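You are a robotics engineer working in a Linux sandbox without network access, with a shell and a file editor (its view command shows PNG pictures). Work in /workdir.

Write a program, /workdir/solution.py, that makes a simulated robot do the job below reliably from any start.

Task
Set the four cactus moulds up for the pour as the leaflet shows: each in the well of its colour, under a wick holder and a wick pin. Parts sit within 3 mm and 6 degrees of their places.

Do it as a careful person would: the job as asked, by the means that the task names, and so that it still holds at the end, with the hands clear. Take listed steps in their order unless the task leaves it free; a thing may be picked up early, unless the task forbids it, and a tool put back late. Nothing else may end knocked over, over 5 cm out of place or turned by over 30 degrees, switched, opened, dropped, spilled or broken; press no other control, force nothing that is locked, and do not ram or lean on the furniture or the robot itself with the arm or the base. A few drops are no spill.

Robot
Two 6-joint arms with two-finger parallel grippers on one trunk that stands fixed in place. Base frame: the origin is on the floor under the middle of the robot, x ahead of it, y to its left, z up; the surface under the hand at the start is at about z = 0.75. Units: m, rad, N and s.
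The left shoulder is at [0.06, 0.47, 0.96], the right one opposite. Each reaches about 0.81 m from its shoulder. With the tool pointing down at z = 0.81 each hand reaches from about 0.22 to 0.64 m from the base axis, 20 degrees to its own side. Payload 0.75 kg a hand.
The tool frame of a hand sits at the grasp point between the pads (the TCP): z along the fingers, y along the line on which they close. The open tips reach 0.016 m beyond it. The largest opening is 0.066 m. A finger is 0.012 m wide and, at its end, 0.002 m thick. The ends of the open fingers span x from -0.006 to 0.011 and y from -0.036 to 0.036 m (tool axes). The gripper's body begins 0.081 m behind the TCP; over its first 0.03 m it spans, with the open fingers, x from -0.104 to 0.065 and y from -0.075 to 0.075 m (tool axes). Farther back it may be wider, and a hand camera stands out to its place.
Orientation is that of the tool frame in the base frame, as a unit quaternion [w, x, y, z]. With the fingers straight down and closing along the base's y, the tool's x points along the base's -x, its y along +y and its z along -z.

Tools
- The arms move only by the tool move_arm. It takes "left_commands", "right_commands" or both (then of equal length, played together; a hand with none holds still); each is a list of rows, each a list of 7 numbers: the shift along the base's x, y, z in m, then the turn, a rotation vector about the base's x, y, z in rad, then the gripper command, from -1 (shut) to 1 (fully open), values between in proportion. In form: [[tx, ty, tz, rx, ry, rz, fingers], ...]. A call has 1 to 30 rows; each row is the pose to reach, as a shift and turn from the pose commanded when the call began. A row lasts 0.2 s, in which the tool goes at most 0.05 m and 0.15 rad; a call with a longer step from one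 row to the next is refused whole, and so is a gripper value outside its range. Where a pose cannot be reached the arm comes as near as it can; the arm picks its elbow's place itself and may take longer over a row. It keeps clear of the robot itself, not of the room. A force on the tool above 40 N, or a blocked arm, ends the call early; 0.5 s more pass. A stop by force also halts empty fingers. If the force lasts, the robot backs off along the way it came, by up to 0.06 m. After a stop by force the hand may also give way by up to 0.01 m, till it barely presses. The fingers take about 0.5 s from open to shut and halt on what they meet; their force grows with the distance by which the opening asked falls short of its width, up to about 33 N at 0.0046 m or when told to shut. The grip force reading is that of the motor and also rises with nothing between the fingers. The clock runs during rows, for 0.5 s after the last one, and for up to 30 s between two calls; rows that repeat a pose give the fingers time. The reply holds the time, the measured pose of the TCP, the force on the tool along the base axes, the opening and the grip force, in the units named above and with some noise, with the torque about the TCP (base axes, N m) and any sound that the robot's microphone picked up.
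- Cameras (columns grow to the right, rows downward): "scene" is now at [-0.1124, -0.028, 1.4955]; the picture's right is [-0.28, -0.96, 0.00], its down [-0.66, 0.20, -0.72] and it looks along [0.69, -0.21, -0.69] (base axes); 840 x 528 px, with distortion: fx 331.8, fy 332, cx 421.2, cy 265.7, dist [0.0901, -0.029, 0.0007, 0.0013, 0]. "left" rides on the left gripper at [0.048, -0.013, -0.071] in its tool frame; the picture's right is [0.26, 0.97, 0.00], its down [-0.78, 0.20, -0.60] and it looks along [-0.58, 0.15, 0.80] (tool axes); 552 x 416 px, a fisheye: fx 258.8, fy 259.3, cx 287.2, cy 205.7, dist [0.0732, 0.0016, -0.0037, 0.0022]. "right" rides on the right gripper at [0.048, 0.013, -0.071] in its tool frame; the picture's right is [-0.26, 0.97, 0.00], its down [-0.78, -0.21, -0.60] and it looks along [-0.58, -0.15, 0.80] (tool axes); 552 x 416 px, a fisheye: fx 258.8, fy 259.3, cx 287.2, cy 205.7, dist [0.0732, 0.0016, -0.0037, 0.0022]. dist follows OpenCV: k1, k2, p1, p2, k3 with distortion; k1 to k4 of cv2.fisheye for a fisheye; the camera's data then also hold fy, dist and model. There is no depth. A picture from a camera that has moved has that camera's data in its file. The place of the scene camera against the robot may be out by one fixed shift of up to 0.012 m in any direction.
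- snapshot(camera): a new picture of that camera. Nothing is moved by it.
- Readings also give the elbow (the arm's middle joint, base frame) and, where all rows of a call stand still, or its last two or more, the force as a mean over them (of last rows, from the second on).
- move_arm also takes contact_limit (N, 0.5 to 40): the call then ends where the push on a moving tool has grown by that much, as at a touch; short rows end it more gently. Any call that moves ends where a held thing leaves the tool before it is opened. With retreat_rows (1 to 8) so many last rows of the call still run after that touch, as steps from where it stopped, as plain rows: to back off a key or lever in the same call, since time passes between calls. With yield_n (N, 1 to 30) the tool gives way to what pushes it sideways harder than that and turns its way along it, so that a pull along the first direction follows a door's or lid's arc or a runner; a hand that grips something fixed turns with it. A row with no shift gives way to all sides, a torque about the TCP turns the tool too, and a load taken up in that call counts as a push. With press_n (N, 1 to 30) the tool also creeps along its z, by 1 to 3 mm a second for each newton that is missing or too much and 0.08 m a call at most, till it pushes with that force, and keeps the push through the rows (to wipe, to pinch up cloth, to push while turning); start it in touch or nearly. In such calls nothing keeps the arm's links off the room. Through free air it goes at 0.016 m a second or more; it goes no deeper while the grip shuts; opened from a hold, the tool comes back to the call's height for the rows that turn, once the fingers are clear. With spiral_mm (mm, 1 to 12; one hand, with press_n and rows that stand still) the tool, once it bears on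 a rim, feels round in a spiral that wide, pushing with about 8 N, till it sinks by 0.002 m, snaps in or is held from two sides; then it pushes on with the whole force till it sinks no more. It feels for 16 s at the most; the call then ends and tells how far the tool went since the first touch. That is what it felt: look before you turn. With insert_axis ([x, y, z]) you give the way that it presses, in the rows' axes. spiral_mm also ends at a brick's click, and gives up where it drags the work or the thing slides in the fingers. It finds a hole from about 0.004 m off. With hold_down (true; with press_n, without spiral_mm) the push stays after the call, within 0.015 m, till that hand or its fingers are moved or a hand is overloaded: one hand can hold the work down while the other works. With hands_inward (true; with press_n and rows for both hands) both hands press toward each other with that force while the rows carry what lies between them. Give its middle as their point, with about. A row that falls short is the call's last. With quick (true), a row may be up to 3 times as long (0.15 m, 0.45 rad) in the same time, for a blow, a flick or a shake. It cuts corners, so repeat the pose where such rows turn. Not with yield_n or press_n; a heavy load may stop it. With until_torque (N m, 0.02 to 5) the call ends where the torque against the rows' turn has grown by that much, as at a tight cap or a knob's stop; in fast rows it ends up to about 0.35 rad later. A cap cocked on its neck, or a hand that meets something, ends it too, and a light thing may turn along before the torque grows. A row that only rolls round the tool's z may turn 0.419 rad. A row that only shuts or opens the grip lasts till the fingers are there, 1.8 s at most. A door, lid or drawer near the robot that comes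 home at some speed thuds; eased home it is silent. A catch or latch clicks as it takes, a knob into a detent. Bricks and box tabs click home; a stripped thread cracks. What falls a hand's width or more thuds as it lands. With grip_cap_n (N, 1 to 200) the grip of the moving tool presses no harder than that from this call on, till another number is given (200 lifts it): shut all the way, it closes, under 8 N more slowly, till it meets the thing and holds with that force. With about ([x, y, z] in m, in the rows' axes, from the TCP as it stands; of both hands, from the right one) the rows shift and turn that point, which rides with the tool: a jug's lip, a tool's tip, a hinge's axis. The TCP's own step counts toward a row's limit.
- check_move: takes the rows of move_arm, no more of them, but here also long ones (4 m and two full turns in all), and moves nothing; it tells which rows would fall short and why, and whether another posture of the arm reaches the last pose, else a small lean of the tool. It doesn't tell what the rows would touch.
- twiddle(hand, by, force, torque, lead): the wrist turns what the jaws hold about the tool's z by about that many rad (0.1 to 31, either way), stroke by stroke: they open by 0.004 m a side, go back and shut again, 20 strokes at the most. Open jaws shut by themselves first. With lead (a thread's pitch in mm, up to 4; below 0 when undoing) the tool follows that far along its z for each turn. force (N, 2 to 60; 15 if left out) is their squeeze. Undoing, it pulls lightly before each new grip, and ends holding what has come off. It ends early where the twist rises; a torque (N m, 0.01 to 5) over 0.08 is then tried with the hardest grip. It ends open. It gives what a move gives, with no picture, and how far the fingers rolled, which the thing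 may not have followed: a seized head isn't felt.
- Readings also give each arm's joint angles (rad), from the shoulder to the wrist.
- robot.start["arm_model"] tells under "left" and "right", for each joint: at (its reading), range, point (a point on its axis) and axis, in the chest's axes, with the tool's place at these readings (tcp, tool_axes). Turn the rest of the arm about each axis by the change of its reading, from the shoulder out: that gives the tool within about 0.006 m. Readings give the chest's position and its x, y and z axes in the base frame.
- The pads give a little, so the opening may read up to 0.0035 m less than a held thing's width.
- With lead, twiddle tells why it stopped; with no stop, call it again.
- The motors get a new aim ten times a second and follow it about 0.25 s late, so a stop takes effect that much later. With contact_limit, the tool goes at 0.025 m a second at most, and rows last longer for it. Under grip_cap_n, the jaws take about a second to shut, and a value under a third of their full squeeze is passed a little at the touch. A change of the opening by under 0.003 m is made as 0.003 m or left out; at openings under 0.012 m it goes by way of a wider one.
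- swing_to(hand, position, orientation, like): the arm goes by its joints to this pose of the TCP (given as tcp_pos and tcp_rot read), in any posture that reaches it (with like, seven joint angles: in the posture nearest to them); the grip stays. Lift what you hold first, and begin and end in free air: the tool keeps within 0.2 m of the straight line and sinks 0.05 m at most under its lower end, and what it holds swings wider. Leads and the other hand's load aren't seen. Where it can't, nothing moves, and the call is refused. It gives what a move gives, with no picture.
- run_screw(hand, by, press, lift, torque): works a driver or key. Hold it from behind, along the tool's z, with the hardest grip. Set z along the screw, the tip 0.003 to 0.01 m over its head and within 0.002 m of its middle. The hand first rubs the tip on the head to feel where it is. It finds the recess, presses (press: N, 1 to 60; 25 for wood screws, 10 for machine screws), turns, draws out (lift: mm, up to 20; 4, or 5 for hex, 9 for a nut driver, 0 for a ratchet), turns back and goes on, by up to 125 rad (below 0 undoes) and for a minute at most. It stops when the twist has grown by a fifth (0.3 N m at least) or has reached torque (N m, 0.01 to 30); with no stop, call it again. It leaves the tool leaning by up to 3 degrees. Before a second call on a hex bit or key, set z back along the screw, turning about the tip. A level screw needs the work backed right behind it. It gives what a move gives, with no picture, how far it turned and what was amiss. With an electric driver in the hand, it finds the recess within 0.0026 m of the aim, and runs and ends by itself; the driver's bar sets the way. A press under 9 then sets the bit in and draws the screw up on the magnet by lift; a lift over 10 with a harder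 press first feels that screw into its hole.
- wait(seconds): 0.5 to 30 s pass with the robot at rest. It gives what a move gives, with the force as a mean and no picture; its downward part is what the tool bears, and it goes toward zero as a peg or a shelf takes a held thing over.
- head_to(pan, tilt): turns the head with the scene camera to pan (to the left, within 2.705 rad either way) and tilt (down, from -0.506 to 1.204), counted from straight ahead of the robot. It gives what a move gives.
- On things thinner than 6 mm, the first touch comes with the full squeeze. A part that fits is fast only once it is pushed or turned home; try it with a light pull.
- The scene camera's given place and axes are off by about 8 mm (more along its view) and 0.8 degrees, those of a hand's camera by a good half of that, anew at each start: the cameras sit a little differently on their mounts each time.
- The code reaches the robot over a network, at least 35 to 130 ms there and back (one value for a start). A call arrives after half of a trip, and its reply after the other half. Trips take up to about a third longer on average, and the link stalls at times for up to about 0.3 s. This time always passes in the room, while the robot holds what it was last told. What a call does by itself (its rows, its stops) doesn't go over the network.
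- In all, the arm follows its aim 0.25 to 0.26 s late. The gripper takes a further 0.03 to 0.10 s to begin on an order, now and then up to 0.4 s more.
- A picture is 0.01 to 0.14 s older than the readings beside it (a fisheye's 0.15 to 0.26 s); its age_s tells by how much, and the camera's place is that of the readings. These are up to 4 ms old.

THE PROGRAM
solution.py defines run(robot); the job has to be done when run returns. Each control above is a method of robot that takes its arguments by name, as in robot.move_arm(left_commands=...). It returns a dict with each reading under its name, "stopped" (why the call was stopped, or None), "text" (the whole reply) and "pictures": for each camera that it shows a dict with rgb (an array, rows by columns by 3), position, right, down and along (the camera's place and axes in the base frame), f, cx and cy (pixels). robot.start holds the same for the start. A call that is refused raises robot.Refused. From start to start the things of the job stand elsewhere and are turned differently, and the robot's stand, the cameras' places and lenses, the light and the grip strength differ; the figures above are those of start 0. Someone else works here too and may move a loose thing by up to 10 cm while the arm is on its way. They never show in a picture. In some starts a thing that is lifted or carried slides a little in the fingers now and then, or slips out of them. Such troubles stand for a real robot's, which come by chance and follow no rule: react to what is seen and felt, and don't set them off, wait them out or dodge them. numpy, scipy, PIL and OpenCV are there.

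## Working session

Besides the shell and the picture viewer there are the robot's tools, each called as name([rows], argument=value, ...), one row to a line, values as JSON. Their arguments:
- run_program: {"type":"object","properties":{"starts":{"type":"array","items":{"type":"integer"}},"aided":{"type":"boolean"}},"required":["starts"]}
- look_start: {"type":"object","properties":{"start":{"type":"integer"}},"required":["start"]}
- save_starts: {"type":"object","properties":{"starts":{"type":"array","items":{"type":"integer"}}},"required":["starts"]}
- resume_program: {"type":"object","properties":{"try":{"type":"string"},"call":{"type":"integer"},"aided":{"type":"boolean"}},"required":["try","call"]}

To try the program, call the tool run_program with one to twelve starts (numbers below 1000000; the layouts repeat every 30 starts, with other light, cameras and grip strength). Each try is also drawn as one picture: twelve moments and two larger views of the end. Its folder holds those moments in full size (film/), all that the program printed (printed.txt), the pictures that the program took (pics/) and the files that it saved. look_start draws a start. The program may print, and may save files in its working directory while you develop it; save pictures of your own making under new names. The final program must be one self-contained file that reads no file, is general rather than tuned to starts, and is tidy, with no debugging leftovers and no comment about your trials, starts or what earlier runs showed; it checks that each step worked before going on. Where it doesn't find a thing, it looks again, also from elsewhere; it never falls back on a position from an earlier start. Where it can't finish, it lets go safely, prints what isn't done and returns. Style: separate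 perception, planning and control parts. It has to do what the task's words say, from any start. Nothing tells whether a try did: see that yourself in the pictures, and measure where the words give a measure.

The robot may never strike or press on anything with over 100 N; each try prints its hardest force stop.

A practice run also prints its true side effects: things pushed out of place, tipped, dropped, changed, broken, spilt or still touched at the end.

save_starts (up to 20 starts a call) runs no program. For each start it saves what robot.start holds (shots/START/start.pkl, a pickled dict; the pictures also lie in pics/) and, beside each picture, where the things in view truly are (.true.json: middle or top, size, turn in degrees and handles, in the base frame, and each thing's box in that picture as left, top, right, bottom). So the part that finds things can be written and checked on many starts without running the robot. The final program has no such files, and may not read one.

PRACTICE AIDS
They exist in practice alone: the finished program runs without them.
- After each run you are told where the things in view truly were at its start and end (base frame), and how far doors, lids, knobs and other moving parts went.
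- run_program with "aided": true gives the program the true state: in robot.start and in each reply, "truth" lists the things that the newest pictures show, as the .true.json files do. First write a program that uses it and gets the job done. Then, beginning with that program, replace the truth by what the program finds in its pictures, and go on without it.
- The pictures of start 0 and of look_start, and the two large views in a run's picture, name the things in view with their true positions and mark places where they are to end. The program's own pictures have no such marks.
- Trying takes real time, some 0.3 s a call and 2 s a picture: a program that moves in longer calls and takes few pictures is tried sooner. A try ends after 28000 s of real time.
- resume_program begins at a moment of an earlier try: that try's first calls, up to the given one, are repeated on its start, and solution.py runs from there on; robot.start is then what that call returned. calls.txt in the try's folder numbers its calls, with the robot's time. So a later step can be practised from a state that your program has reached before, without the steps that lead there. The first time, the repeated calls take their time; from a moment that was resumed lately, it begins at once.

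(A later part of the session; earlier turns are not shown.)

```bash
cd /workdir; cat src/30_locating.py
```

```text
class Relief:
    """The height of everything on and round the board, on a grid."""
    CELL, CORNER, SIZE = 2 * MM, np.array([-0.1, -0.95]), (520, 950)

    def __init__(self, pieces, pits=()):
        grid = np.full(self.SIZE, TABLE, np.float32)
        for corners in sorted(pieces, key=lambda corners: corners[:, 2].max()) + list(pits):
            cells = np.round((corners[:, 1::-1] - self.CORNER[::-1]) / self.CELL * 16).astype(np.int32)
            cv2.fillConvexPoly(grid, cv2.convexHull(cells), float(corners[:, 2].max()), shift=4)
        self.grids = {0: grid}

    def height(self, points, margin=0.0):
        """The greatest height within margin of each point; with a margin below zero, the least."""
        cells = round(margin / self.CELL)
        if cells not in self.grids:
            disc = cv2.getStructuringElement(cv2.MORPH_ELLIPSE, (2 * abs(cells) + 1,) * 2)
            self.grids[cells] = (cv2.dilate if cells > 0 else cv2.erode)(self.grids[0], disc)
        index = np.clip(((points[..., :2] - self.CORNER) / self.CELL + 0.5).astype(np.int32), 0, np.array(self.SIZE) - 1)
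        return self.grids[cells][index[..., 0], index[..., 1]]

    def depth(self, poses, points, margin):
        """How far each pose has to rise for these points, given in its frame, to come clear."""
        placed = np.float32(points) @ np.float32(poses[:, :3, :3]).transpose(0, 2, 1) + np.float32(poses[:, None, :3, 3])
        return (self.height(placed, margin) - placed[..., 2]).max(1)


def pieces_of(bodies):
    return [transform(body.at, piece) for body in bodies for piece in body.shape.pieces]


def flat_grid(frame, half, pitch):
    """Points on a rectangle in the xy plane of a frame."""
    x, y = np.meshgrid(*(np.arange(-h, h + 1e-9, pitch) for h in half))
    return transform(frame, np.stack([x.ravel(), y.ravel(), 0 * x.ravel()], 1))


def rests(shape):
    """The ways in which a shape can come to rest on level ground, the usual one first, each as a list of poses turned about z.

    Each pose has the shape's middle over the origin and its support at z = 0.
    """
    def poses(rotation, count=1, whole=2 * np.pi):
        T = pose(rotation, -rotation @ shape.middle * [1, 1, 0])
        T = shifted(T, -Z * transform(T, shape.points)[:, 2].min())
        return [spin(whole * k / count) @ T for k in range(count)]

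    if isinstance(shape, Holder):
        return [poses(np.eye(3), 36, np.pi)]
    if isinstance(shape, Pin):
        return [poses(turn(Y * np.pi / 2), 24)]
    return [poses(np.eye(3)), poses(turn(Y * np.pi / 2), 12), poses(turn(Y * np.pi))]


def colour_miss(logs, shape):
    """How far these log colours are from the shape's own; brightness counts less than hue."""
    step = logs - log_colour(shape.colour)
    return np.linalg.norm(step - 0.6 * step.mean(-1, keepdims=True), axis=-1)


def outline_support(sight, shape, rest, places, tile):
    """How well (0 to 1) the picture shows the shape, in this rest, at each place."""
    plain = np.eye(3) - 0.5 / 3
    expected = np.array([colour_step(shape.colour, ground) for ground in GROUNDS if ground != shape.colour]) @ plain
    support = np.zeros(len(places))
    tiles = np.unique(np.round(places / tile), axis=0, return_inverse=True)[1].ravel()
    for k in range(tiles.max() + 1):
        here = places[tiles == k]
        rim = outline(transform(rest, shape.points), sight.camera[:3, 3] - here.mean(0), 24, 0)
        probes = rim.point + np.array([-1, 1])[:, None, None] * shape.probe * rim.outward
        logs, shown = log_pixels(sight, here[:, None, None] + probes)
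        inner, outer = np.moveaxis(logs, 1, 0)
        miss = np.linalg.norm(((outer - inner) @ plain)[:, :, None] - expected, axis=3) / np.linalg.norm(expected, axis=1)
        alike = np.clip(2 - colour_miss(inner, shape) / 0.35, 0, 1)
        support[tiles == k] = np.mean(np.maximum(1 - miss.min(2), 0) * alike * shown.all(1), 1)
    return support


def head_support(sight, middles):
    """How well (0 to 1) the picture shows a pin's head at each of these points: a small black spot, maybe with a gleam."""
    rays = unit(middles - sight.camera[:3, 3])
    across = unit(np.cross(rays, X))
    ring = spokes(12)[:, :2] @ np.stack([across, np.cross(rays, across)], 1)
    logs, shown = log_pixels(sight, middles[:, None] + np.array([3, 5.8, 11.5])[:, None, None, None] * MM * ring)
    black = np.clip(2 - colour_miss(logs[:2], Pin) / 0.3, 0, 1)
    brightness = logs.max(3)
    rise = np.clip((brightness[2] - brightness[:2]) / 0.6, 0, 1)
    return np.mean((black * rise).max(0) * shown.all(0), 1)


def shaft_support(sight, middle, axes, others):
    """How much of a pin's shaft, a thin line, the picture shows for each axis through its head, less what it fails to show."""
    across = np.cross(axes, unit(middle - sight.camera[:3, 3]))
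    lengths = np.arange(11, 50, 4) * MM
    stations = middle - axes[:, None] * lengths[:, None]
    logs, shown = log_pixels(sight, stations[:, :, None] + unit(across)[:, None, None] * np.linspace(-3.6, 3.6, 9)[:, None] * MM)
    profile = logs.mean(3)
    ridge = np.abs(profile - np.linspace(profile[..., 0], profile[..., -1], 9, axis=2)).max(2)
    ridge -= np.abs(profile[..., 0] - profile[..., -1]) / 2
    counts = shown.all(2) & ~covered(sight, stations, others) & (np.linalg.norm(across, axis=1)[:, None] * lengths > 10 * MM)
    return np.sum(counts * (np.clip(ridge / 0.2, 0, 1) - 0.4), 1)


def barrel_support(sight, tint, middles, axes, probe):
    """How well (-1 to 1) the picture shows a mould's outline for each middle and axis: this hue inside it, another outside."""
    out = spokes(24) @ towards(middles.mean(0) - sight.camera[:3, 3]).T
    along = (axes @ out.T)[..., None]
    radius, height = (np.array(Mould.PROFILE) - [0, Mould.middle[2]]).T
    ring = np.argmax(np.sqrt(1 - along ** 2) * radius + along * height, 2)
    rim = middles[:, None] + radius[ring, None] * unit(out - along * axes[:, None]) + height[ring, None] * axes[:, None]
    logs, shown = log_pixels(sight, rim + np.array([-probe, probe])[:, None, None, None] * out)
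    inner, outer = np.linalg.norm(hue(logs) - tint, axis=3)
    alike = np.clip(2 - inner / (0.4 * np.linalg.norm(tint) + 0.02), 0, 1)
    return np.mean(np.clip((outer - inner) / 0.2, -1, 1) * alike * shown.all(0), 1)


def end_support(sight, middles, axes):
    """How well (-1 to 1) the end of a mould that faces the camera looks its part: the mouth is dark inside its rim, the base isn't."""
    eye = sight.camera[:3, 3]
    mouth = np.sum(axes * (eye - middles), 1) > 0
    axes = np.where(mouth[:, None], axes, -axes)
    ends, across = middles + axes * Mould.HEIGHT / 2, unit(np.cross(axes, eye - middles))
    ring = spokes(10)[:, :2] @ np.stack([across, np.cross(axes, across)], 1)
    inside, rim = log_pixels(sight, ends[:, None] + np.array([12, 21.5])[:, None, None, None] * MM * ring)[0].mean(3)
    dark = np.clip((rim - inside) / 0.4, 0, 1).mean(1)
    return np.clip(np.sum(axes * unit(eye - ends), 1) / 0.3, 0, 1) * np.where(mouth, dark - 0.3, -dark)


def lacks_colour(sight, body, others):
    """Whether the picture shows the place of a body, but not its colour."""
    shape = body.shape
    rim = outline(transform(body.at, shape.points), sight.camera[:3, 3], 24, 0)
    points = rim.point - shape.probe * rim.outward
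    logs, shown = log_pixels(sight, points)
    shown &= ~covered(sight, points, others)
    if isinstance(shape, Pin):
        return shown.any() and head_support(sight, transform(body.at, [shape.middle]))[0] < 0.4 * shown.mean()
    return shown.sum() > 3 and np.median(colour_miss(logs[shown], shape)) > 0.75


def likeliest(sight, shape, places, share):
    """The indices of that share of these places whose pixels have most nearly the shape's colour."""
    logs, shown = log_pixels(sight, places)
    shown = np.flatnonzero(shown)
    return shown[np.argsort(colour_miss(logs[shown], shape))[:max(1, int(share * len(shown)))]]


def best_apart(scores, points, count, apart):
    """The indices of the best scores, no two with their points close together."""
    order, kept = np.argsort(np.negative(scores)), []
    while len(order) and len(kept) < count:
        kept.append(order[0])
        order = order[np.linalg.norm(points[order] - points[order[0]], axis=1) > apart]
    return kept


def rough_rests(sight, shape, way, places, relief):
    """The few poses, of one way of resting, at which the picture looks most like the shape."""
    scores, poses = [], []
    for rest in way:
        feet = transform(rest, shape.points)
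        here = places.copy()
        here[:, 2] = relief.height(places[:, None] + feet[feet[:, 2] < 1.5 * MM]).max(1)
        support = outline_support(sight, shape, rest, here, 0.4 * abs(sight.camera[2, 3] - TABLE))
        for k in np.argsort(-support)[:40]:
            if support[k] > 0.25:
                scores.append(support[k])
                poses.append(shifted(rest, here[k]))
    return [poses[k] for k in best_apart(scores, np.array([transform(at, shape.middle) for at in poses]), 6, 15 * MM)]


def rough_moulds(sights, shape, spot):
    """Likely poses of a mould near this spot, whichever way it lies, by a random search that narrows round by round."""
    def tint(sight):
        points = flat_grid(pose(towards(spot - sight.camera[:3, 3]), spot), (48 * MM, 48 * MM), 3 * MM)
        return np.median(hue(log_pixels(sight, points[likeliest(sight, shape, points, 0.12)])[0]), 0)

    rng, tints = np.random.default_rng(0), [tint(sight) for sight in sights]
    middles, axes = spot[None], np.zeros((1, 3))
    for shift, tilt, keep in ((18 * MM, 1, 10), (7 * MM, 1, 30), (3.5 * MM, 0.3, 20), (2 * MM, 0.12, 12), (1 * MM, 0.06, 4)):
        middles, axes = (np.repeat(kept, 2400 // len(kept), 0) for kept in (middles, axes))
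        middles, axes = rng.normal(middles, shift), unit(rng.normal(axes, tilt))
        support = np.mean([barrel_support(sight, tint, middles, axes, 1 * MM + 0.6 * shift) + 0.5 * end_support(sight, middles, axes)
                           for sight, tint in zip(sights, tints)], 0)
        best = best_apart(support, axes, keep, 0.25)
        middles, axes, support = middles[best], axes[best], support[best]
    likely = support > max(0.55, support[0] - 0.2)
    return [pose(towards(axis), middle - shape.middle[2] * axis) for middle, axis in zip(middles[likely], axes[likely])]


def rough_pins(sights, spot, others, bedrock):
    """Likely poses of a pin whose head shows near this spot in the first picture: lying level, or leaning on something."""
    ray = unit(spot - sights[0].camera[:3, 3])
    middles = spot + filled(box_corners((0, 0), 4 * MM, 4 * MM, -60 * MM, 30 * MM), (9, 9, 61)) @ towards(ray).T
    support = sum(head_support(sight, middles) for sight in sights) * (middles[:, 2] > TABLE)
    middle = middles[support >= 0.96 * support.max()].mean(0)
    height, angle = np.linspace(-1, 1, 2500), np.arange(2500) * np.pi * (3 - np.sqrt(5))
    axes = np.stack([np.sqrt(1 - height ** 2) * np.cos(angle), np.sqrt(1 - height ** 2) * np.sin(angle), height], 1)
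    axes, relief = np.vstack([spokes(180), axes]), Relief(pieces_of(others))
    shafts = middle - axes[:, None] * np.linspace(12 * MM, Pin.middle[2], 11)[:, None]
    lying = (axes[:, 2] == 0) & (middle[2] < relief.height(middle, 4 * MM) + Pin.WIDTH)
    leaning = np.any(shafts[..., 2] < relief.height(shafts, 2 * MM) + 2 * MM, 1)
    axes = axes[(lying | leaning) & np.all(shafts[..., 2] > bedrock.height(shafts, -4 * MM) - 2 * MM, 1)]
    support = sum(shaft_support(sight, middle, axes, others) for sight in sights) + 0.5 * axes[:, 2] + 1.5 * (axes[:, 2] == 0)
    return [pose(towards(axes[k]), middle - Pin.middle[2] * axes[k]) for k in best_apart(support, axes, 10, 16 * DEG)]


def rough_stands(sight, shape):
    """The few poses at which a picture from the head looks most like the stand, each the right way round by its rings."""
    def ring_miss(at):
        rings = np.array([np.mean(shape.RING) * spokes(24) + [0, y, shape.TOP] for y in shape.WELL_Y.values()])
        steps = log_pixels(sight, transform(at, rings))[0] - np.array([[log_colour(colour + " ring")] for colour in shape.WELL_Y])
        return steps.std(2).mean()

    places = flat_grid(pose(None, (0.45, 0, BOARD)), (0.25, 0.5), 14 * MM)
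    places = places[likeliest(sight, shape, places + Z * shape.TOP, 0.25)]
    angles = np.arange(-90, 90, 5) * DEG
    support = np.array([outline_support(sight, shape, spin(angle), places, 1.0) for angle in angles])
    roughs = [shifted(spin(angles[support[:, k].argmax()]), places[k]) for k in best_apart(support.max(0), places, 6, 30 * MM)]
    fits = [locate_body(sight.view, sight.camera, Body(shape, rough, spread([1, 1, 3], [14, 14, 8]))) for rough in roughs]
    best = best_apart([one.matched for one in fits], np.array([one.at[:3, 3] for one in fits]), 3, 20 * MM)
    return [min(fits[k].at, fits[k].at @ spin(np.pi), key=ring_miss) for k in best]


def levelled(at, height):
    return shifted(spin(heading(at[:3, 0])), [*at[:2, 3], height])


def level_doubt(at, turns, shifts):
    """A covariance of the pose at, from standard deviations along the base's axes."""
    return reframed(spread(turns, shifts), pose(at[:3, :3].T))


Seat = namedtuple("Seat", "kind colour")
SEATS = ([Seat(Mould, colour) for colour in COLOURS]
         + [Seat(kind, colour) for kind in (Holder, Pin) for colour in COLOURS[::-1]])      # in the leaflet's order


def below(seat):
    """The seats at the same well that have to be filled first."""
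    return [other for other in SEATS[:SEATS.index(seat)] if other.colour == seat.colour]


def misfit(shape, at, goal):
    """How far a part at this pose is from the goal pose: sideways at its worst hole or tip, upward, and in tilt."""
    points = np.array([[x, 0, 0] for x, _ in getattr(shape, "HOLES", [(0, 0)])], float)
    offsets = min((transform(at, points * sign) - transform(goal, points) for sign in (1, -1)), key=np.linalg.norm)
    return np.linalg.norm(offsets[:, :2], axis=1).max(), offsets[:, 2].mean(), angle_between(at[:3, 2], goal[:3, 2])


class Scene:
    """Where the board, the stand and the twelve parts are believed to be.

    A held part has no pose.  A lost one keeps the pose at which it was last seen, if any.
    """
    FLAT = spread([1e-3, 1e-3, 1], [8, 8, 1e-3])        # the doubt of something that stands flat, before it is fitted

    def __init__(self):
        self.board, self.stand = Body(Board(), None), Body(Stand(), None)
        self.parts = [Body(Mould(colour), None) for colour in COLOURS] + [Body(kind(), None) for kind in (Holder, Pin) for _ in COLOURS]
        self.lost = list(self.parts)
        self.seated, self.on_stand = {}, {}             # the part in each filled seat, and its pose on the stand

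    def placed(self, but=None, ghosts=False):
        return [body for body in [self.board, self.stand] + self.parts
                if body.at is not None and body is not but and (ghosts or body not in self.lost)]

    def suited(self, seat):
        """The parts that could fill this seat and are in no other."""
        return [part for part in self.parts if isinstance(part.shape, seat.kind) and part not in self.seated.values()
                and (seat.kind is not Mould or part.shape.colour == seat.colour)]

    def seat_pose(self, seat):
        well = self.stand.at @ pose(None, Y * Stand.WELL_Y[seat.colour])
        if seat.kind is Mould:
            return shifted(well, Z * Stand.WELL_FLOOR)
        if seat.kind is Holder:
            return shifted(well, Z * Stand.POST_TOP)
        holder = self.seated.get(Seat(Holder, seat.colour))
        hole = shifted(well, Z * Stand.POST_TOP) if holder is None else holder.at
        return pose(well[:3, :3], hole[:3, 3] + Z * (Holder.HEIGHT - Pin.SHAFT))

    def accept(self, part):
        """Counts a part as seated if it sits in a free seat of its own; tells whether it does."""
        for seat in SEATS:
            if seat not in self.seated and part in self.suited(seat):
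                sideways, upward, tilt = misfit(part.shape, part.at, self.seat_pose(seat))
                if sideways < 2.5 * MM and abs(upward) < 2.2 * MM and tilt < 4.5 * DEG:
                    self.seated[seat], self.on_stand[seat] = part, inverse(self.stand.at) @ part.at
        return part in self.seated.values()

    def follow_stand(self):
        """Seated parts go where the stand goes."""
        for seat, part in self.seated.items():
            part.at = self.stand.at @ self.on_stand[seat]
            part.doubt = reframed(self.stand.doubt, inverse(self.on_stand[seat])) + spread(0.3, 0.3)

    def jostle(self):
        """Allows for a touch that may have shifted the stand."""
        self.stand.doubt = self.stand.doubt + spread([0, 0, 0.4], [1.2, 1.2, 0])
        self.follow_stand()

    def unseat(self, part):
        self.seated = {seat: other for seat, other in self.seated.items() if other is not part}

    def lose(self, part):
        self.unseat(part)
        if part not in self.lost:
            self.lost.append(part)

    def find_stand(self, view, camera, doubt):
        """Finds the stand and the board in a picture from the head; gives that camera's pose, or None."""
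        def board_as_it_was(stand):
            return self.board

        def board_under(stand):
            return Body(self.board.shape, levelled(stand, BOARD) @ pose(None, np.negative(Board.STAND)), self.FLAT)

        def board_near(stand):
            anywhere = Body(self.board.shape, board_under(stand).at, spread([0.5, 0.5, 8], [45, 45, 5]))
            return Body(self.board.shape, levelled(locate_body(view, camera, anywhere).at, BOARD), self.FLAT)

        stands = rough_stands(Sight(view, camera), self.stand.shape)
        for board in [board_as_it_was] * (self.board.at is not None) + [board_under, board_near]:
            fits = [self.fit_kit(view, camera, doubt, stand, board(stand)) for stand in stands]
            fits = [kit for kit in fits if min(share_matched([one]) for one in kit.bodies[:2]) > 0.45
                    and np.linalg.norm((kit.camera - camera)[:3, 3]) < 35 * MM]
            if fits:
                kit = max(fits, key=lambda kit: sum(one.matched for one in kit.bodies))
                self.put_kit(kit.bodies[0].at, kit.bodies[1].at)
                return kit.camera
        return None

    def fit_kit(self, view, camera, doubt, stand, board):
        """Fits the camera, a level stand near this pose with its seated parts, and this board."""
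        def fitted(stand, board):
            seated = [Body(part.shape, stand @ self.on_stand[seat], self.FLAT) for seat, part in self.seated.items()]
            return locate_camera(view, camera, doubt, [Body(self.stand.shape, stand, self.FLAT), board] + seated)

        kit = fitted(levelled(stand, BOARD), board)
        if board.doubt is None or np.linalg.norm((kit.camera - camera)[:3, 3]) < 10 * MM:
            return kit
        stand, under = (levelled(camera @ inverse(kit.camera) @ one.at, BOARD) for one in kit.bodies[:2])
        return fitted(stand, Body(board.shape, under, self.FLAT))

    def put_kit(self, stand, board):
        """Gives the stand and the board these poses; the parts go along with them."""
        for part in self.parts:
            if part.at is not None:
                part.at = board @ inverse(self.board.at) @ part.at
        self.board.at, self.stand.at, self.stand.doubt = board, stand, spread([1e-3, 1e-3, 0.3], [1, 1, 1e-3])
        self.follow_stand()

    def bedrock(self):
        """The relief of the board and the stand, with their wells and holes, which no part can sink into."""
        kit = self.board, self.stand
        return Relief(pieces_of(kit), [transform(body.at, pit) for body in kit for pit in body.shape.pits])

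    def behind_twin(self, sight, kind, points):
        """Which points lie, in this picture, on a known part of this kind."""
        eye = sight.camera[:3, 3]
        return hidden(2 * points - eye, eye, [body for body in self.placed() if isinstance(body.shape, kind)])

    def open_places(self, sight, shape, relief):
        """Places on and beside the board, in plain view, at which the picture has about the shape's colour."""
        places = flat_grid(self.board.at, np.array(Board.HALF) + [0.02, 0.15], shape.probe)
        places[:, 2] = relief.height(places, 6 * MM)
        places = places[~covered(sight, places + Z * shape.WIDTH / 2, self.placed())]
        return places[likeliest(sight, shape, places + Z * shape.WIDTH / 2, 0.15)]

    def black_spots(self, sight):
        """Points at which the picture may show the head of a lost pin, likeliest first."""
        eye = sight.camera[:3, 3]
        middles = self.open_places(sight, Pin, Relief(pieces_of(self.placed()))) + Z * Pin.WIDTH / 2
        support = head_support(sight, middles)
        best = best_apart(support, unit(middles - eye) * abs(eye[2] - BOARD), 8, 11 * MM)
        return [middles[k] for k in best if support[k] > 0.5 and not self.behind_twin(sight, Pin, middles[[k]])[0]][:3]

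    def guesses(self, shape, sights, spot):
        """Lists of bodies that a lost part may be fitted from, a list for each way of resting, the usual ones first.

        Close looks at a spot can tell how it leans; a single picture (no spot) is trusted only with level rests.
        """
        def guess(at, doubt):
            return Body(shape, at, reframed(doubt, pose(None, shape.middle)))

        close = spot is not None
        holes = [transform(self.board.at, hole) - Z * Pin.SHAFT for hole in Board.BLOCK_HOLES] * isinstance(shape, Pin)
        seats = [self.seat_pose(seat) for seat in SEATS if isinstance(shape, seat.kind) and seat not in self.seated
                 and (seat.kind is not Pin or Seat(Holder, seat.colour) in self.seated)]
        usual = [Body(shape, pose(None, hole), spread([1, 1, 0.1], [2, 2, 0.3])) for hole in holes]
        usual += [Body(shape, at, spread([5, 5, 4], [2, 2, 4]) if close else spread([1, 1, 2], 1.5)) for at in seats]
        if isinstance(shape, Pin):
            yield usual
            for head in self.black_spots(sights[0])[:2] if close else []:
                yield [guess(at, level_doubt(at, 5 if abs(at[2, 2]) > 0.01 else [1.5, 1.5, 3], 1.5))
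                       for at in rough_pins(sights, head, self.placed(), self.bedrock())]
        elif isinstance(shape, Mould) and close:
            ends = np.eye(4), pose(turn(Y * np.pi), 2 * shape.middle)
            yield [guess(at @ end, spread([5, 5, 7], 2.5)) for at in seats + rough_moulds(sights, shape, spot) for end in ends]
        else:
            relief = Relief(pieces_of(self.placed()))
            places = self.open_places(sights[0], shape, relief)
            places = places[~self.behind_twin(sights[0], type(shape), places + Z * shape.WIDTH / 2)]
            turns, shifts = ([9, 9, 9], [4, 4, 5]) if close else ([3, 3, 8], [4, 4, 1])
            for way in rests(shape) if len(places) else []:
                yield usual + [Body(shape, at, level_doubt(at, turns, shifts)) for at in rough_rests(sights[0], shape, way, places, relief)]
                usual = []

    def sightings(self, part, sights, spot=None):
        """Fits of a lost part that these pictures bear out, likeliest first."""
        shape, known, bedrock, found = part.shape, self.placed(), self.bedrock(), []
        least = 0.62 if isinstance(shape, Mould) and spot is not None else 0.5
        for unusual, guesses in enumerate(self.guesses(shape, sights, spot)):
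            for guess in guesses:
                result = locate_in_all(sights, guess, known)
                middle, merit = transform(result.at, [shape.middle]), result.score + 0.3 * result.matched
                if isinstance(shape, Mould):
                    merit += 30 * sum(end_support(sight, middle, result.at[None, :3, 2])[0] for sight in sights)
                if (result.matched >= max(least * result.sought, 14 * len(sights))
                        and bedrock.depth(result.at[None], np.vstack(shape.pieces), -4 * MM)[0] < 5 * MM
                        and not all(self.behind_twin(sight, type(shape), middle)[0] for sight in sights)
                        and not any(lacks_colour(sight, Body(shape, result.at), known) for sight in sights)):
                    found.append((merit * (0.7 if unusual else 1), result))
            found.sort(key=lambda entry: -entry[0])
            if found and share_matched([found[0][1]]) > 0.75:
                break
        return [result for _, result in found]

    def hints(self, part, sight):
        """Points at which a lost part is worth a close look, by this picture."""
        if isinstance(part.shape, Pin):
            return self.black_spots(sight)
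        return [transform(result.at, part.shape.middle) for result in self.sightings(part, [sight])[:3]]

    def find(self, part, sights, spot=None):
        """Gives a lost part its pose if these pictures show it; tells whether they do."""
        for result in self.sightings(part, sights, spot)[:1]:
            part.at, part.doubt = result.at, result.doubt + level_doubt(result.at, [0.1, 0.1, 1], [2, 2, 0.1])
            self.lost.remove(part)
            self.settle(part, sights[-1])
        return part not in self.lost

    def settle(self, part, sight):
        """Where a part seems to stand or lie level on what is under it, and the picture allows it, takes it that it does."""
        shape, known, axis = part.shape, self.placed(part), part.at[:3, 2]
        aim = max(Z, -Z, unit(axis * [1, 1, 0]), key=axis.dot)
        R = turn(np.cross(axis, aim)) @ part.at[:3, :3]
        level = pose(R, transform(part.at, shape.middle) - R @ shape.middle)
        points = transform(level, shape.points)
        feet = points[points[:, 2] < points[:, 2].min() + 0.2 * MM]
        rise = Relief(pieces_of(known)).height(feet).max() - feet[:, 2].min()
        if abs(rise) < 5 * MM and angle_between(axis, aim) < 8 * DEG:
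            view, camera, others = sight.view, sight.camera, blockers_in(sight, known)
            resting = Body(shape, shifted(level, Z * rise), level_doubt(level, [0.1, 0.1, 3], [3, 3, 0.1]) + spread([0, 0, 4], 0))
            free, held = fit(view, camera, None, [part], others, None, (1.5,)).bodies[0], fit(view, camera, None, [resting], others).bodies[0]
            if held.matched > 0.85 * free.matched:
                part.at, part.doubt = held.at, held.doubt + level_doubt(level, [0, 0, 1], [2, 2, 0])
```

```bash
cd /workdir; cat src/35_eyes.py src/40_kinematics.py src/45_planning.py
```

```text
class Calibration:
    """Takes an arm's readings to the true poses of its tool and camera.

    A Kalman filter learns from every picture an offset of each joint, a shift of the whole arm,
    and a small slack of the tool that holds only near the present posture.
    """
    OFFSETS, SHIFT, SLACK = np.array([20, 25, 30, 55, 40, 55]) * 1e-3, np.array([15, 15, 6]) * MM, spread(0.25, 0.9)

    def __init__(self, kinematics, mount):
        self.kinematics, self.mount = kinematics, mount
        self.state = np.zeros(15)
        self.doubt = block_diag(np.diag(self.OFFSETS ** 2), np.diag(self.SHIFT ** 2), self.SLACK)

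    def model(self, joints):
        """The tool's true pose, and how it changes with the state."""
        T, jacobian = self.kinematics.forward(joints + self.state[:6])
        slope = np.hstack([jacobian, np.vstack([np.zeros((3, 3)), T[:3, :3].T]), np.eye(6)])
        return nudged(shifted(T, self.state[6:9]), self.state[9:]), slope

    def tool(self, joints):
        return self.model(joints)[0]

    def tool_doubt(self, joints):
        slope = self.model(joints)[1]
        return slope @ self.doubt @ slope.T

    def camera(self, joints):
        return self.tool(joints) @ self.mount, reframed(self.tool_doubt(joints), inverse(self.mount))

    def nominal(self, tools):
        return pose(None, -self.state[6:9]) @ tools @ inverse(nudged(np.eye(4), self.state[9:]))

    def postures(self, tools):
        joints, stretch = self.kinematics.postures(self.nominal(tools))
        return joints - self.state[:6], stretch

    def joints(self, tool, near):
        """The readings at which the tool truly has this pose, or None."""
        joints = self.kinematics.solve(self.nominal(tool), near + self.state[:6])
        return None if joints is None else joints - self.state[:6]

    def moved(self, change):
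        keep = np.r_[np.ones(9), np.full(6, np.exp(-np.linalg.norm(change) / 0.5))]
        self.state *= keep
        self.doubt *= np.outer(keep, keep)
        self.loosen((1 - keep[-1] ** 2) * self.SLACK + spread(0.03, 0.12))

    def loosen(self, doubt):
        self.doubt[9:, 9:] += doubt

    def learn(self, joints, camera, doubt):
        """Takes in the camera's pose and covariance after a fit that had this filter as its prior."""
        for _ in range(3):
            tool, slope = self.model(joints)
            gain = self.doubt @ slope.T @ np.linalg.inv(slope @ self.doubt @ slope.T)
            self.state += gain @ change_between(tool, camera @ inverse(self.mount))
        self.doubt -= gain @ (slope @ self.doubt @ slope.T - reframed(doubt, self.mount)) @ gain.T
        self.loosen(spread(0.05, 0.15))


class Eyes:
    """Takes pictures, and keeps the scene, the arms' calibrations and the held part's pose true to them."""

    def __init__(self, robot, scene):
        self.robot, self.scene = robot, scene
        self.head = None            # the head camera's true pose, once it has found the stand

    def picture(self, camera):
        return View(self.robot.snapshot(camera=camera)["pictures"][camera])

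    def survey(self):
        """A look from the head, which finds the stand anew if it has moved; None if the stand doesn't show."""
        scene, view = self.scene, self.picture("scene")
        if self.head is None:
            self.head = camera = scene.find_stand(view, view.read, HEAD_DOUBT)
        else:
            kit = fit(view, self.head, STILL_DOUBT, scene.placed())
            moved = min(share_matched([one]) for one in kit.bodies[:2]) < 0.45
            camera = scene.find_stand(view, self.head, STILL_DOUBT) if moved else kit.camera
        if camera is None:
            return None
        bodies = scene.placed()
        for body, one in zip(bodies[2:], fit(view, camera, None, bodies).bodies[2:]):
            if one.sought >= 20 and one.matched < 0.3 * one.sought and body not in scene.seated.values():
                scene.lose(body)
        return Sight(view, camera)

    def find_mount(self, arm, view):
        """Finds how the camera sits on the hand, from where the fingers show.  Tells whether it could."""
        result = locate_camera(view, arm.calibration.mount, spread(0.35, 4), [Body(Fingers(arm.width), np.eye(4))])
        if share_matched(result.bodies) < 0.6:
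            return False
        arm.calibration.mount = result.camera
        return True

    def look(self, arm, view=None):
        """A look with a hand's camera; None if the picture doesn't show where that camera is."""
        view = view or self.picture(arm.side)
        calibration, bodies = arm.calibration, self.scene.placed()
        fingers = Body(Fingers(arm.width), inverse(calibration.mount))
        riders = [fingers] + carried([arm.load] if arm.load else [], fingers.at)
        camera, doubt = calibration.camera(arm.joints)
        result = fit(view, camera, doubt, bodies, riders)
        if share_matched(result.bodies) < 0.68 and sum(one.sought for one in result.bodies) > 30:
            extra = spread(0.7, 3)
            wide = locate_camera(view, camera, doubt + extra, bodies, riders)
            if (share_matched(wide.bodies) > share_matched(result.bodies) + 0.05
                    and share_matched(wide.bodies[:2]) > share_matched(result.bodies[:2]) - 0.15):
                calibration.loosen(reframed(extra, calibration.mount))
                result = fit(view, camera, doubt + extra, bodies, riders, {"camera": wide.camera}, (2.5, 1.5, 1.5))
        if (share_matched(result.bodies) < 0.45 and share_matched(result.bodies[:2]) < 0.7
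                and sum(one.sought for one in result.bodies) > 30):
            return None
        calibration.learn(arm.joints, result.camera, result.doubt)
        shares, absent = {}, []
        for body, one in zip(bodies, result.bodies):
            if one.sought >= 12:
                shares[body] = one.matched / one.sought
                if body.doubt is not None and shares[body] > 0.5:
                    body.at, body.doubt = one.at, one.doubt + level_doubt(one.at, [0.01, 0.01, 0.2], [0.3, 0.3, 0.01])
                elif one.sought >= (30 if isinstance(body.shape, Pin) else 60) and shares[body] < 0.2:
                    absent.append(body)
        self.scene.follow_stand()
        if arm.load:
            shares[arm.load] = self.follow_load(arm, view, result.camera, fingers)
        return Sight(view, result.camera, riders, shares, absent)

    def follow_load(self, arm, view, camera, fingers):
        """Measures how the held part sits between the fingers, and gives the share of its edges that matched.

        It counts as having slid only where that fits the picture clearly better.  Sunk out of sight, it isn't judged.
        """
        load, mount = arm.load, arm.calibration.mount
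        shape, seen = load.shape, load.bias @ load.at
        blockers = [fingers] + carried(self.scene.placed(), inverse(camera))
        pinch = inverse(load.at) @ pose(None, Fingers.TIP - Z * 5 * MM)
        steady = load.doubt + reframed(spread([0.1, 0.3, 0.1], [0.15, 0.05, 0.15]), pinch)
        result = fit(view, mount, None, [Body(shape, seen, steady)], blockers, None, (3, 2, 1.5, 1.5)).bodies[0]
        if result.sought < 25:
            return 1
        loose = steady + reframed(spread([0.1, 10, 0.1], [4, 0.05, 4]), pinch)
        if isinstance(shape, Mould):
            loose += spread([1, 1, 6], [0.5, 0.5, 0])
        elif isinstance(shape, Holder):
            loose += spread([4, 0, 0.3], [0, 0.3, 0])
        slid = locate_body(view, mount, Body(shape, seen, loose), blockers)
        if isinstance(shape, Pin) and slid.score > result.score + 2:
            slid = locate_swung(view, mount, Body(shape, slid.at), pose(inverse(slid.at)[:3, :3], shape.middle), blockers)
        if slid.score > result.score + 2 + 0.04 * result.sought:
            result = slid
        if share_matched([result]) > 0.45:
            load.at, load.doubt = inverse(load.bias) @ result.at, result.doubt
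        return share_matched([result])

    def gauge_load(self, arm, resting):
        """Learns the bias of the last look at a held part that still has the height and tilt of this resting pose.

        One picture tells a part's distance and tilt less exactly than its support does.
        """
        load, tool = arm.load, arm.tool
        seen, eye = tool @ load.at, transform(tool, arm.calibration.mount[:3, 3])
        ray = transform(seen, load.shape.middle) - eye
        middle = eye + ray * (transform(resting, load.shape.middle) - eye)[2] / ray[2]
        R = turn(np.cross(seen[:3, 2], resting[:3, 2])) @ seen[:3, :3]
        if np.linalg.norm(middle - eye - ray) < 4 * MM and angle_between(seen[:3, 2], resting[:3, 2]) < 3 * DEG:
            at = inverse(tool) @ pose(R, middle - R @ load.shape.middle)
            load.at, load.bias = at, load.at @ inverse(at)


# ============================================================================ planning

class Kinematics:
    """One arm's chain of six joints, from the robot's own model of it."""
    USED = [0, 1, 3, 4, 5, 6]           # the third of the seven joint readings is a dummy

    def __init__(self, model, chest):
        self.home, self.limits = np.array(model["at"])[self.USED], np.array(model["range"])[self.USED]
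        self.points = transform(chest, np.array(model["point"])[self.USED])
        self.axes = unit(np.array(model["axis"])[self.USED]) @ chest[:3, :3].T
        self.tool = chest @ pose(Rotation.from_matrix(np.array(model["tool_axes"]).T).as_matrix(), model["tcp"])
        self.shoulder, elbow, wrist = self.points[[1, 2, 4]]
        self.upper, self.fore = np.linalg.norm(elbow - self.shoulder), np.linalg.norm(wrist - elbow)
        self.wrist = transform(inverse(self.tool), wrist)
        forearm = unit(wrist - elbow)
        self.signs = np.sign([self.axes[0] @ Z, 1, 1, self.axes[3] @ forearm, 1, self.axes[5] @ self.tool[:3, 2]])
        self.zero = self.home - self.signs * self.angles(self.tool[None])[0][0]

    def forward(self, joints):
        """The tool's pose, and how it changes with each joint."""
        T, points, axes = np.eye(4), np.empty((6, 3)), np.empty((6, 3))
        for k in range(6):
            points[k], axes[k] = T[:3, :3] @ self.points[k] + T[:3, 3], T[:3, :3] @ self.axes[k]
            R = turn(self.axes[k] * (joints[k] - self.home[k]))
            T = T @ pose(R, self.points[k] - R @ self.points[k])
        T = T @ self.tool
        return T, np.vstack([(axes @ T[:3, :3]).T, (np.cross(axes, T[:3, 3] - points) @ T[:3, :3]).T])

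    def solve(self, target, near):
        """The joints near these that give the target pose, or None."""
        joints = np.array(near, float)
        for _ in range(40):
            T, jacobian = self.forward(joints)
            error = change_between(T, target)
            if np.abs(error).max() < 2e-6:
                return joints
            step = np.linalg.solve(jacobian.T @ jacobian + 1e-7 * np.eye(6), jacobian.T @ error)
            joints += step * min(1, 0.3 / np.abs(step).max())
        return None

    def angles(self, tools):
        """The angles of an ideal arm, elbow up, for many tool poses, and the distance from shoulder to wrist."""
        way = tools[:, :3, :3] @ self.wrist + tools[:, :3, 3] - self.shoulder
        reach = np.linalg.norm(way, axis=1)
        cosine = (reach ** 2 - self.upper ** 2 - self.fore ** 2) / (2 * self.upper * self.fore)
        bend = np.arccos(np.clip(cosine, -1, 1))
        waist = np.arctan2(way[:, 1], way[:, 0])
        pitch = -np.arcsin(way[:, 2] / reach) - np.arctan2(self.fore * np.sin(bend), self.upper + self.fore * np.cos(bend))
        forearm = Rotation.from_euler("ZY", np.stack([waist, pitch + bend], 1)).as_matrix()
        hand = forearm.transpose(0, 2, 1) @ tools[:, :3, :3] @ np.array([Z, Y, -X]).T
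        wrist = [np.arctan2(hand[:, 1, 0], -hand[:, 2, 0]), np.arccos(np.clip(hand[:, 0, 0], -1, 1)),
                 np.arctan2(hand[:, 0, 1], hand[:, 0, 2])]
        return np.stack([waist, pitch, bend] + wrist, 1), reach

    def postures(self, tools):
        """Rough joints for many tool poses, and the share of the arm's length that each needs."""
        angles, reach = self.angles(tools)
        return self.zero + self.signs * angles, reach / (self.upper + self.fore)

    def levers(self, joints):
        """How far the upper arm, the forearm and the hand each stand out sideways, as a share of their length."""
        _, pitch, bend, roll, nod, _ = (joints - self.zero) * self.signs
        return np.array([np.cos(pitch), np.cos(pitch + bend),
                         np.cos(pitch + bend) * np.cos(nod) - np.sin(pitch + bend) * np.sin(nod) * np.cos(roll)])


DOWN = np.diag([-1.0, 1.0, -1.0])
HAND = np.vstack([filled(box_corners((-19.5 * MM, 0), 84.5 * MM, 75 * MM, -81 * MM, -81 * MM), (15, 13, 1)),
                  filled(box_corners((-19.5 * MM, 0), 84.5 * MM, 75 * MM, -171 * MM, -81 * MM), (2, 13, 7)),
                  filled(box_corners((48 * MM, 0), 12 * MM, 25 * MM, -85 * MM, -68 * MM), (2, 5, 2))])
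TRUNK = [box_corners((0, 0), 0.19, 0.62, TABLE, 0.835)] + [box_corners((0.06, y), 0.11, 0.11, TABLE, 1.0) for y in (-0.47, 0.47)]
CLUTTER = [box_corners((0.42, 0), 0.275, 0.9, 0, 0.1), box_corners((0.55, 0), 0.2, 0.9, 0, 0.5)]    # behind the board

# spots: where on the part it is pinched, in mm; last_spots: where else, if it is hemmed in; sinks: how far the fingertips
# may pass that spot; grip: force in newtons; entry: height over its seat at which it first meets it; gap: height over its
# seat at which it is let go; play: how well it has to be lined up, before it enters and just after; detour: cost of
# putting it down for another grasp; turning: cost of putting it down turned about its axis
Handling = namedtuple("Handling", "spots last_spots sinks grip entry gap play detour turning")
HANDLING = {
    Mould: Handling(spots=[(0, 0, 30)], last_spots=[(0, 0, 20), (0, 0, 9)], sinks=(9 * MM,), grip=12,
                    entry=14.4 * MM, gap=0.7 * MM, play=(1.2 * MM, 1.2 * MM), detour=1.5, turning=6),
    Holder: Handling(spots=[(0, 0, 2.5), (-12, 0, 2.5)], last_spots=[(x, 0, 2.5) for x in (-25, 25, -45, 45)],
                     sinks=(5.3 * MM, 2.2 * MM), grip=20, entry=11 * MM, gap=2 * MM, play=(0.9 * MM, 3 * MM), detour=3, turning=1.5),
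    Pin: Handling(spots=[(0, 0, 52)], last_spots=[(0, 0, z) for z in (27, 17, 7)], sinks=(5.5 * MM,), grip=15,
                  entry=44 * MM, gap=2 * MM, play=(1.2 * MM, 3 * MM), detour=3, turning=1.5),
}
APPROACH_ROOM, RELEASE_ROOM = 15 * MM, 7 * MM       # how much wider than the part the fingers open
TIGHT_ROOM = 6 * MM                                 # the same, for a part that is hemmed in
CARRY_HEIGHT = TABLE + 0.1                          # of a part's foot, at the most


def room(scene, but=None):
    """The relief of all that a hand has to keep clear of."""
    return Relief(pieces_of(scene.placed(but, ghosts=True)) + TRUNK + [transform(scene.board.at, piece) for piece in CLUTTER])


def lift_needed(relief, tools, width, margin=0.0, load=None):
    """How far each tool pose has to rise for the hand, and what it holds, to be clear by margin."""
    depths = [relief.depth(tools, Fingers(width).skin(), 2 * MM + margin), relief.depth(tools, HAND, 8 * MM + margin) + 5 * MM]
    if load:
        depths.append(relief.depth(tools, np.vstack(pieces_of([load])), 2 * MM + margin))
    return np.max(depths, 0) + margin


def strain(arm, tools, relief, width, rise):
    """How awkward each tool pose is for this arm; infinite where it is not clear, or out of reach even when risen."""
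    joints, stretch = arm.calibration.postures(tools)
    risen = arm.calibration.postures(pose(None, Z * rise) @ tools)[1]
    limits = arm.calibration.kinematics.limits
    possible = np.all((joints > limits[:, 0] + 0.15) & (joints < limits[:, 1] - 0.15), 1) & (np.maximum(stretch, risen) < 0.982)
    possible &= (joints[:, 2] < 2.7) & (np.abs(joints[:, 3]) < 1.7) & (joints[:, 4] > 0.3) & (tools[:, 2, 2] < -0.45)
    if possible.any():
        possible[possible] = lift_needed(relief, tools[possible], width) < 0.5 * MM
    lean = np.arctan2(-tools[:, 2, 0], -tools[:, 2, 2])
    cost = ((lean - 8 * DEG) / (25 * DEG)) ** 2 + (joints[:, 3] / 1.2) ** 2 + (joints[:, 5] / 4) ** 2
    cost += (np.maximum(stretch - 0.88, 0) / 0.08) ** 2 + (np.maximum(0.7 - joints[:, 4], 0) / 0.4) ** 2
    return np.where(possible, cost, np.inf)


def upright(at):
    return at[2, 2] > np.cos(25 * DEG)


def turns(shape, at, across=Y):
    """Turns about its own axis that a part at this pose may as well be thought to have.

    Those of a lying part bring this direction in it, which runs across the hand, to the level.
    """
    if abs(at[2, 2]) > 0.7 or isinstance(shape, Holder):
        return np.array([spin(2 * np.pi * k / shape.SYMMETRY) for k in range(shape.SYMMETRY)])
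    level = heading(at[2]) + np.pi / 2 - heading(across)
    return np.array([spin(level), spin(level + np.pi)])


def holds(shape, fallen, tight):
    """Tool poses in the part's frame, the width between the fingers and a cost for each.

    The tool leans about the line on which it closes.  In a tight place it may also take a part off its usual spot,
    a lying part with one finger higher than the other, and a lying mould between its mouth and its base.
    """
    handling, flat, found = HANDLING[type(shape)], isinstance(shape, Holder), []
    leans = np.arange(-180, 180, 7.5) if fallen else np.array([0, 8, 16, 22, 27, 31, 35, 40])
    spots = handling.spots + (handling.last_spots if tight and (flat or fallen) else [])
    rolls = (0, -22 * DEG, 22 * DEG) if tight and fallen and not flat else (0,)
    for lean, spot, roll, sink in product(leans * DEG, spots, rolls, handling.sinks):
        R, depth, width, possible = turn(Z * roll) @ turn(-Y * lean) @ DOWN, sink, shape.WIDTH, True
        if flat:
            depth = (sink - Fingers.TIP_HALF_WIDTH * abs(np.sin(lean))) / np.cos(lean)
            possible = depth > -1 * MM and abs(lean) < 41 * DEG
        elif isinstance(shape, Pin):
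            on_shaft = spot[2] * MM < Pin.SHAFT
            width = 6 * MM if on_shaft else width
            depth = sink - 2.5 * MM * abs(np.sin(2 * lean)) - (width + TIGHT_ROOM) / 2 * abs(np.sin(roll))
            possible = depth > 1 * MM and (abs(np.cos(lean)) < 0.55 or not on_shaft)
        if possible:
            found.append((pose(R, np.array(spot) * MM - R @ (Fingers.TIP - Z * depth)), width,
                          0.7 * (handling.sinks.index(sink) + spots.index(spot) + 2 * bool(roll))))
    if isinstance(shape, Mould) and tight and fallen:
        for lean, side in product(leans * DEG, (1, -1)):
            R = turn(Z * lean) @ np.array([side * Y, side * Z, X]).T
            found.append((pose(R, shape.middle - R @ (Fingers.TIP + Z * 8 * MM)), shape.HEIGHT, 2))
    return [np.array(column) for column in zip(*found)]


def free_places(scene, shape, relief, ways):
    """Poses on the board, well clear of other things, at which a part can be put down for a while."""
    spots = flat_grid(scene.board.at, np.array(Board.HALF) - 50 * MM, 32 * MM)
    places = np.array([shifted(rest, spot) for way in ways for rest in way[::max(1, len(way) // 8)] for spot in spots]).reshape(-1, 4, 4)
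    points = np.vstack(shape.pieces)
    clear = relief.depth(places, points, 22 * MM) < 1 * MM
    inside = np.abs(transform(inverse(scene.board.at), points @ places[:, :3, :3].transpose(0, 2, 1) + places[:, None, :3, 3]))
    return places[clear & np.all(inside[..., :2] < np.array(Board.HALF) - 15 * MM, (1, 2))]


# grasp: the tool's pose in the part's frame; width: of the part there; opening: of the fingers as they come to it;
# stop: where to put the part down for another grasp, or None
Leg = namedtuple("Leg", "arm grasp width opening stop")


def plan_leg(scene, arms, part, goal, tight=False):
    """The first leg of the easiest way to bring a part to the goal pose, or None."""
    shape, relief, fallen = part.shape, room(scene, part), not upright(part.at)
    handling, (grasps, widths, grasp_costs) = HANDLING[type(shape)], holds(shape, fallen, tight)
    spare, keeps_turn = TIGHT_ROOM if tight else APPROACH_ROOM, isinstance(shape, Mould) and not (fallen or tight)
    if keeps_turn:      # its turns count as so many holds, and a hold lasts for the whole leg
        grasps = (turns(shape, goal)[:, None] @ grasps).reshape(-1, 4, 4)
        widths, grasp_costs = np.resize(widths, len(grasps)), np.resize(grasp_costs, len(grasps))

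    def rated(at, spare):
        """The strain of each arm, turn and hold for a part at this pose, with the fingers so much wider than it."""
        options = turns(shape, at)[:1 if keeps_turn else None]
        costs = np.empty((len(arms), len(options), len(grasps)))
        for (k, arm), width in product(enumerate(arms), set(widths)):
            tools = (at @ options[:, None] @ grasps[widths == width]).reshape(-1, 4, 4)
            costs[k][:, widths == width] = strain(arm, tools, relief, width + spare, CARRY_HEIGHT - at[2, 3]).reshape(len(options), -1)
        return costs + grasp_costs

    first = rated(part.at, spare)
    stops, setting = [None], [rated(shifted(goal, Z * handling.gap), RELEASE_ROOM)]
    taking, detours = [np.full_like(setting[0], np.inf)], [0]
    if np.isfinite(first.min()) and (first.min(1) + setting[0].min(1)).min() > 3 + handling.detour:
        for stop in free_places(scene, shape, relief, [way for way in rests(shape)[:2] if fallen or upright(way[0])]):
            stops.append(stop)
            taking.append(rated(stop, APPROACH_ROOM))
            setting.append(rated(shifted(stop, Z * 4 * MM), APPROACH_ROOM) if isinstance(shape, Holder) else taking[-1])
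            detours.append(handling.detour + sum(np.linalg.norm(stop[:3, 3] - end[:3, 3]) for end in (part.at, goal)))
    take, put = (np.array([costs.min(1) for costs in table]) for table in (taking, setting))
    between = np.array([(costs + put).min((1, 2)) for costs in take]) + detours
    onward = np.r_[0, between[1:, 0]]
    onward = np.minimum(onward, (between + onward).min(1))
    total = (first.min(1) + put).min((1, 2)) + detours + onward
    if not np.isfinite(total.min()):
        return None if tight else plan_leg(scene, arms, part, goal, True)
    last = setting[total.argmin()]
    turned = last.min(1, keepdims=True) + handling.turning
    costs = first + (np.minimum(last, turned) if last.shape == first.shape else turned)
    arm, option, hold = np.unravel_index(costs.argmin(), costs.shape)
    return Leg(arms[arm], turns(shape, part.at)[option] @ grasps[hold], widths[hold], widths[hold] + spare, stops[total.argmin()])


def plan_placing(scene, arm, places, entry):
    """The place, the turn of the held part there and the gap to let it go at that suit the hold the arm has; or None."""
    shape, relief, handling = arm.load.shape, room(scene), HANDLING[type(arm.load.shape)]
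    highest = min(entry - 3.5 * MM, 10 * MM) if entry else 14 * MM
    across = arm.load.at[0 if abs(arm.load.at[1, 2]) > 0.7 else 1]
    options = [(at, option, gap) for at in places for option in turns(shape, at, across)
               for gap in np.arange(handling.gap, highest, 1.5 * MM)]
    if not options:
        return None
    tools = np.array([shifted(at @ option, Z * (gap + 0.5 * MM)) for at, option, gap in options]) @ inverse(arm.load.at)
    costs = strain(arm, tools, relief, shape.WIDTH + RELEASE_ROOM, CARRY_HEIGHT - places[0][2, 3])
    costs += [handling.turning * (option[0, 0] < 0.999) + gap / MM for _, option, gap in options]
    return options[costs.argmin()] if np.isfinite(costs).any() else None


def plan_view(scene, arm, point, distance, unlike=(), axis=None):
    """A tool pose from which the hand's camera sees this point well, and its strain.

    The view is to differ from those from the places unlike, and to run along the axis, if one is given.
    """
    mount = arm.calibration.mount[:3, 3]
    aim = mount + distance * unit(np.array([-0.25, 0, 1]))
    rotations = [turn(Z * angle * DEG) @ turn(-Y * lean * DEG) @ DOWN for angle in range(-90, 91, 15) for lean in range(-24, 50, 8)]
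    tools = np.array([pose(R, point - R @ aim) for R in rotations])
    costs = strain(arm, pose(None, -Z * 0.04) @ tools, room(scene), Fingers.WIDEST, 0.09)
    eyes = tools[:, :3, :3] @ mount + tools[:, :3, 3]
    if not hidden(point[None], point + Z, scene.placed())[0]:
        costs += 5 * hidden(eyes, point, scene.placed())
    for other in unlike:
        costs += (np.maximum(32 * DEG - np.arccos(np.clip(unit(eyes - point) @ unit(other - point), -1, 1)), 0) / (6 * DEG)) ** 2
    if axis is not None:
        along = unit(eyes - point) @ axis
        costs += (np.maximum(0.7 - np.abs(along), 0) / 0.1) ** 2 - 2 * along
    return tools[costs.argmin()], costs.min()


def within_reach(arm, tool):
    """This tool pose, drawn level towards the shoulder as far as the arm needs."""
    kinematics = arm.calibration.kinematics
    inward = unit((kinematics.shoulder - transform(tool, kinematics.wrist)) * [1, 1, 0])
    tools = np.array([shifted(tool, inward * way) for way in np.arange(0, 0.1, 2 * MM)])
    return tools[np.argmax(arm.calibration.postures(tools)[1] < 0.985)]


def clearance(scene, arm, joints):
    """The margin to keep on the way to this posture; wider while the arm is little known or something is lost."""
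    return 14 * MM + 1.5 * np.sqrt(np.linalg.eigvalsh(arm.calibration.tool_doubt(joints)[3:, 3:])[-1]) + 30 * MM * bool(scene.lost)


def plan_rise(scene, arm, least):
    """The pose straight above the tool at which it is clear of everything, and at least so much higher."""
    lift = lift_needed(room(scene), arm.tool[None], arm.width, clearance(scene, arm, arm.joints), arm.load)[0]
    return within_reach(arm, shifted(arm.tool, Z * max(lift, least)))


def plan_route(scene, arm, goal):
    """Three runs of tool poses to the goal: straight up, across over everything, and straight down."""
    calibration, start = arm.calibration, arm.tool
    end = calibration.postures(goal[None])[0][0]
    shares = np.linspace(0, 1, 41)
    tools = np.array([pose(calibration.tool(arm.joints + share * (end - arm.joints))[:3, :3],
                           start[:3, 3] + share * (goal - start)[:3, 3]) for share in shares])
    lift = lift_needed(room(scene), tools, arm.width, clearance(scene, arm, end), arm.load)
    height = np.max(tools[:, 2, 3] + lift, where=lift > 0, initial=0)
    tools[:, 2, 3] = np.linspace(max(start[2, 3], height), max(goal[2, 3], height), len(tools))
    tools = [within_reach(arm, tool) for tool in tools]
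    return tools[:1], tools, [within_reach(arm, goal)]
```

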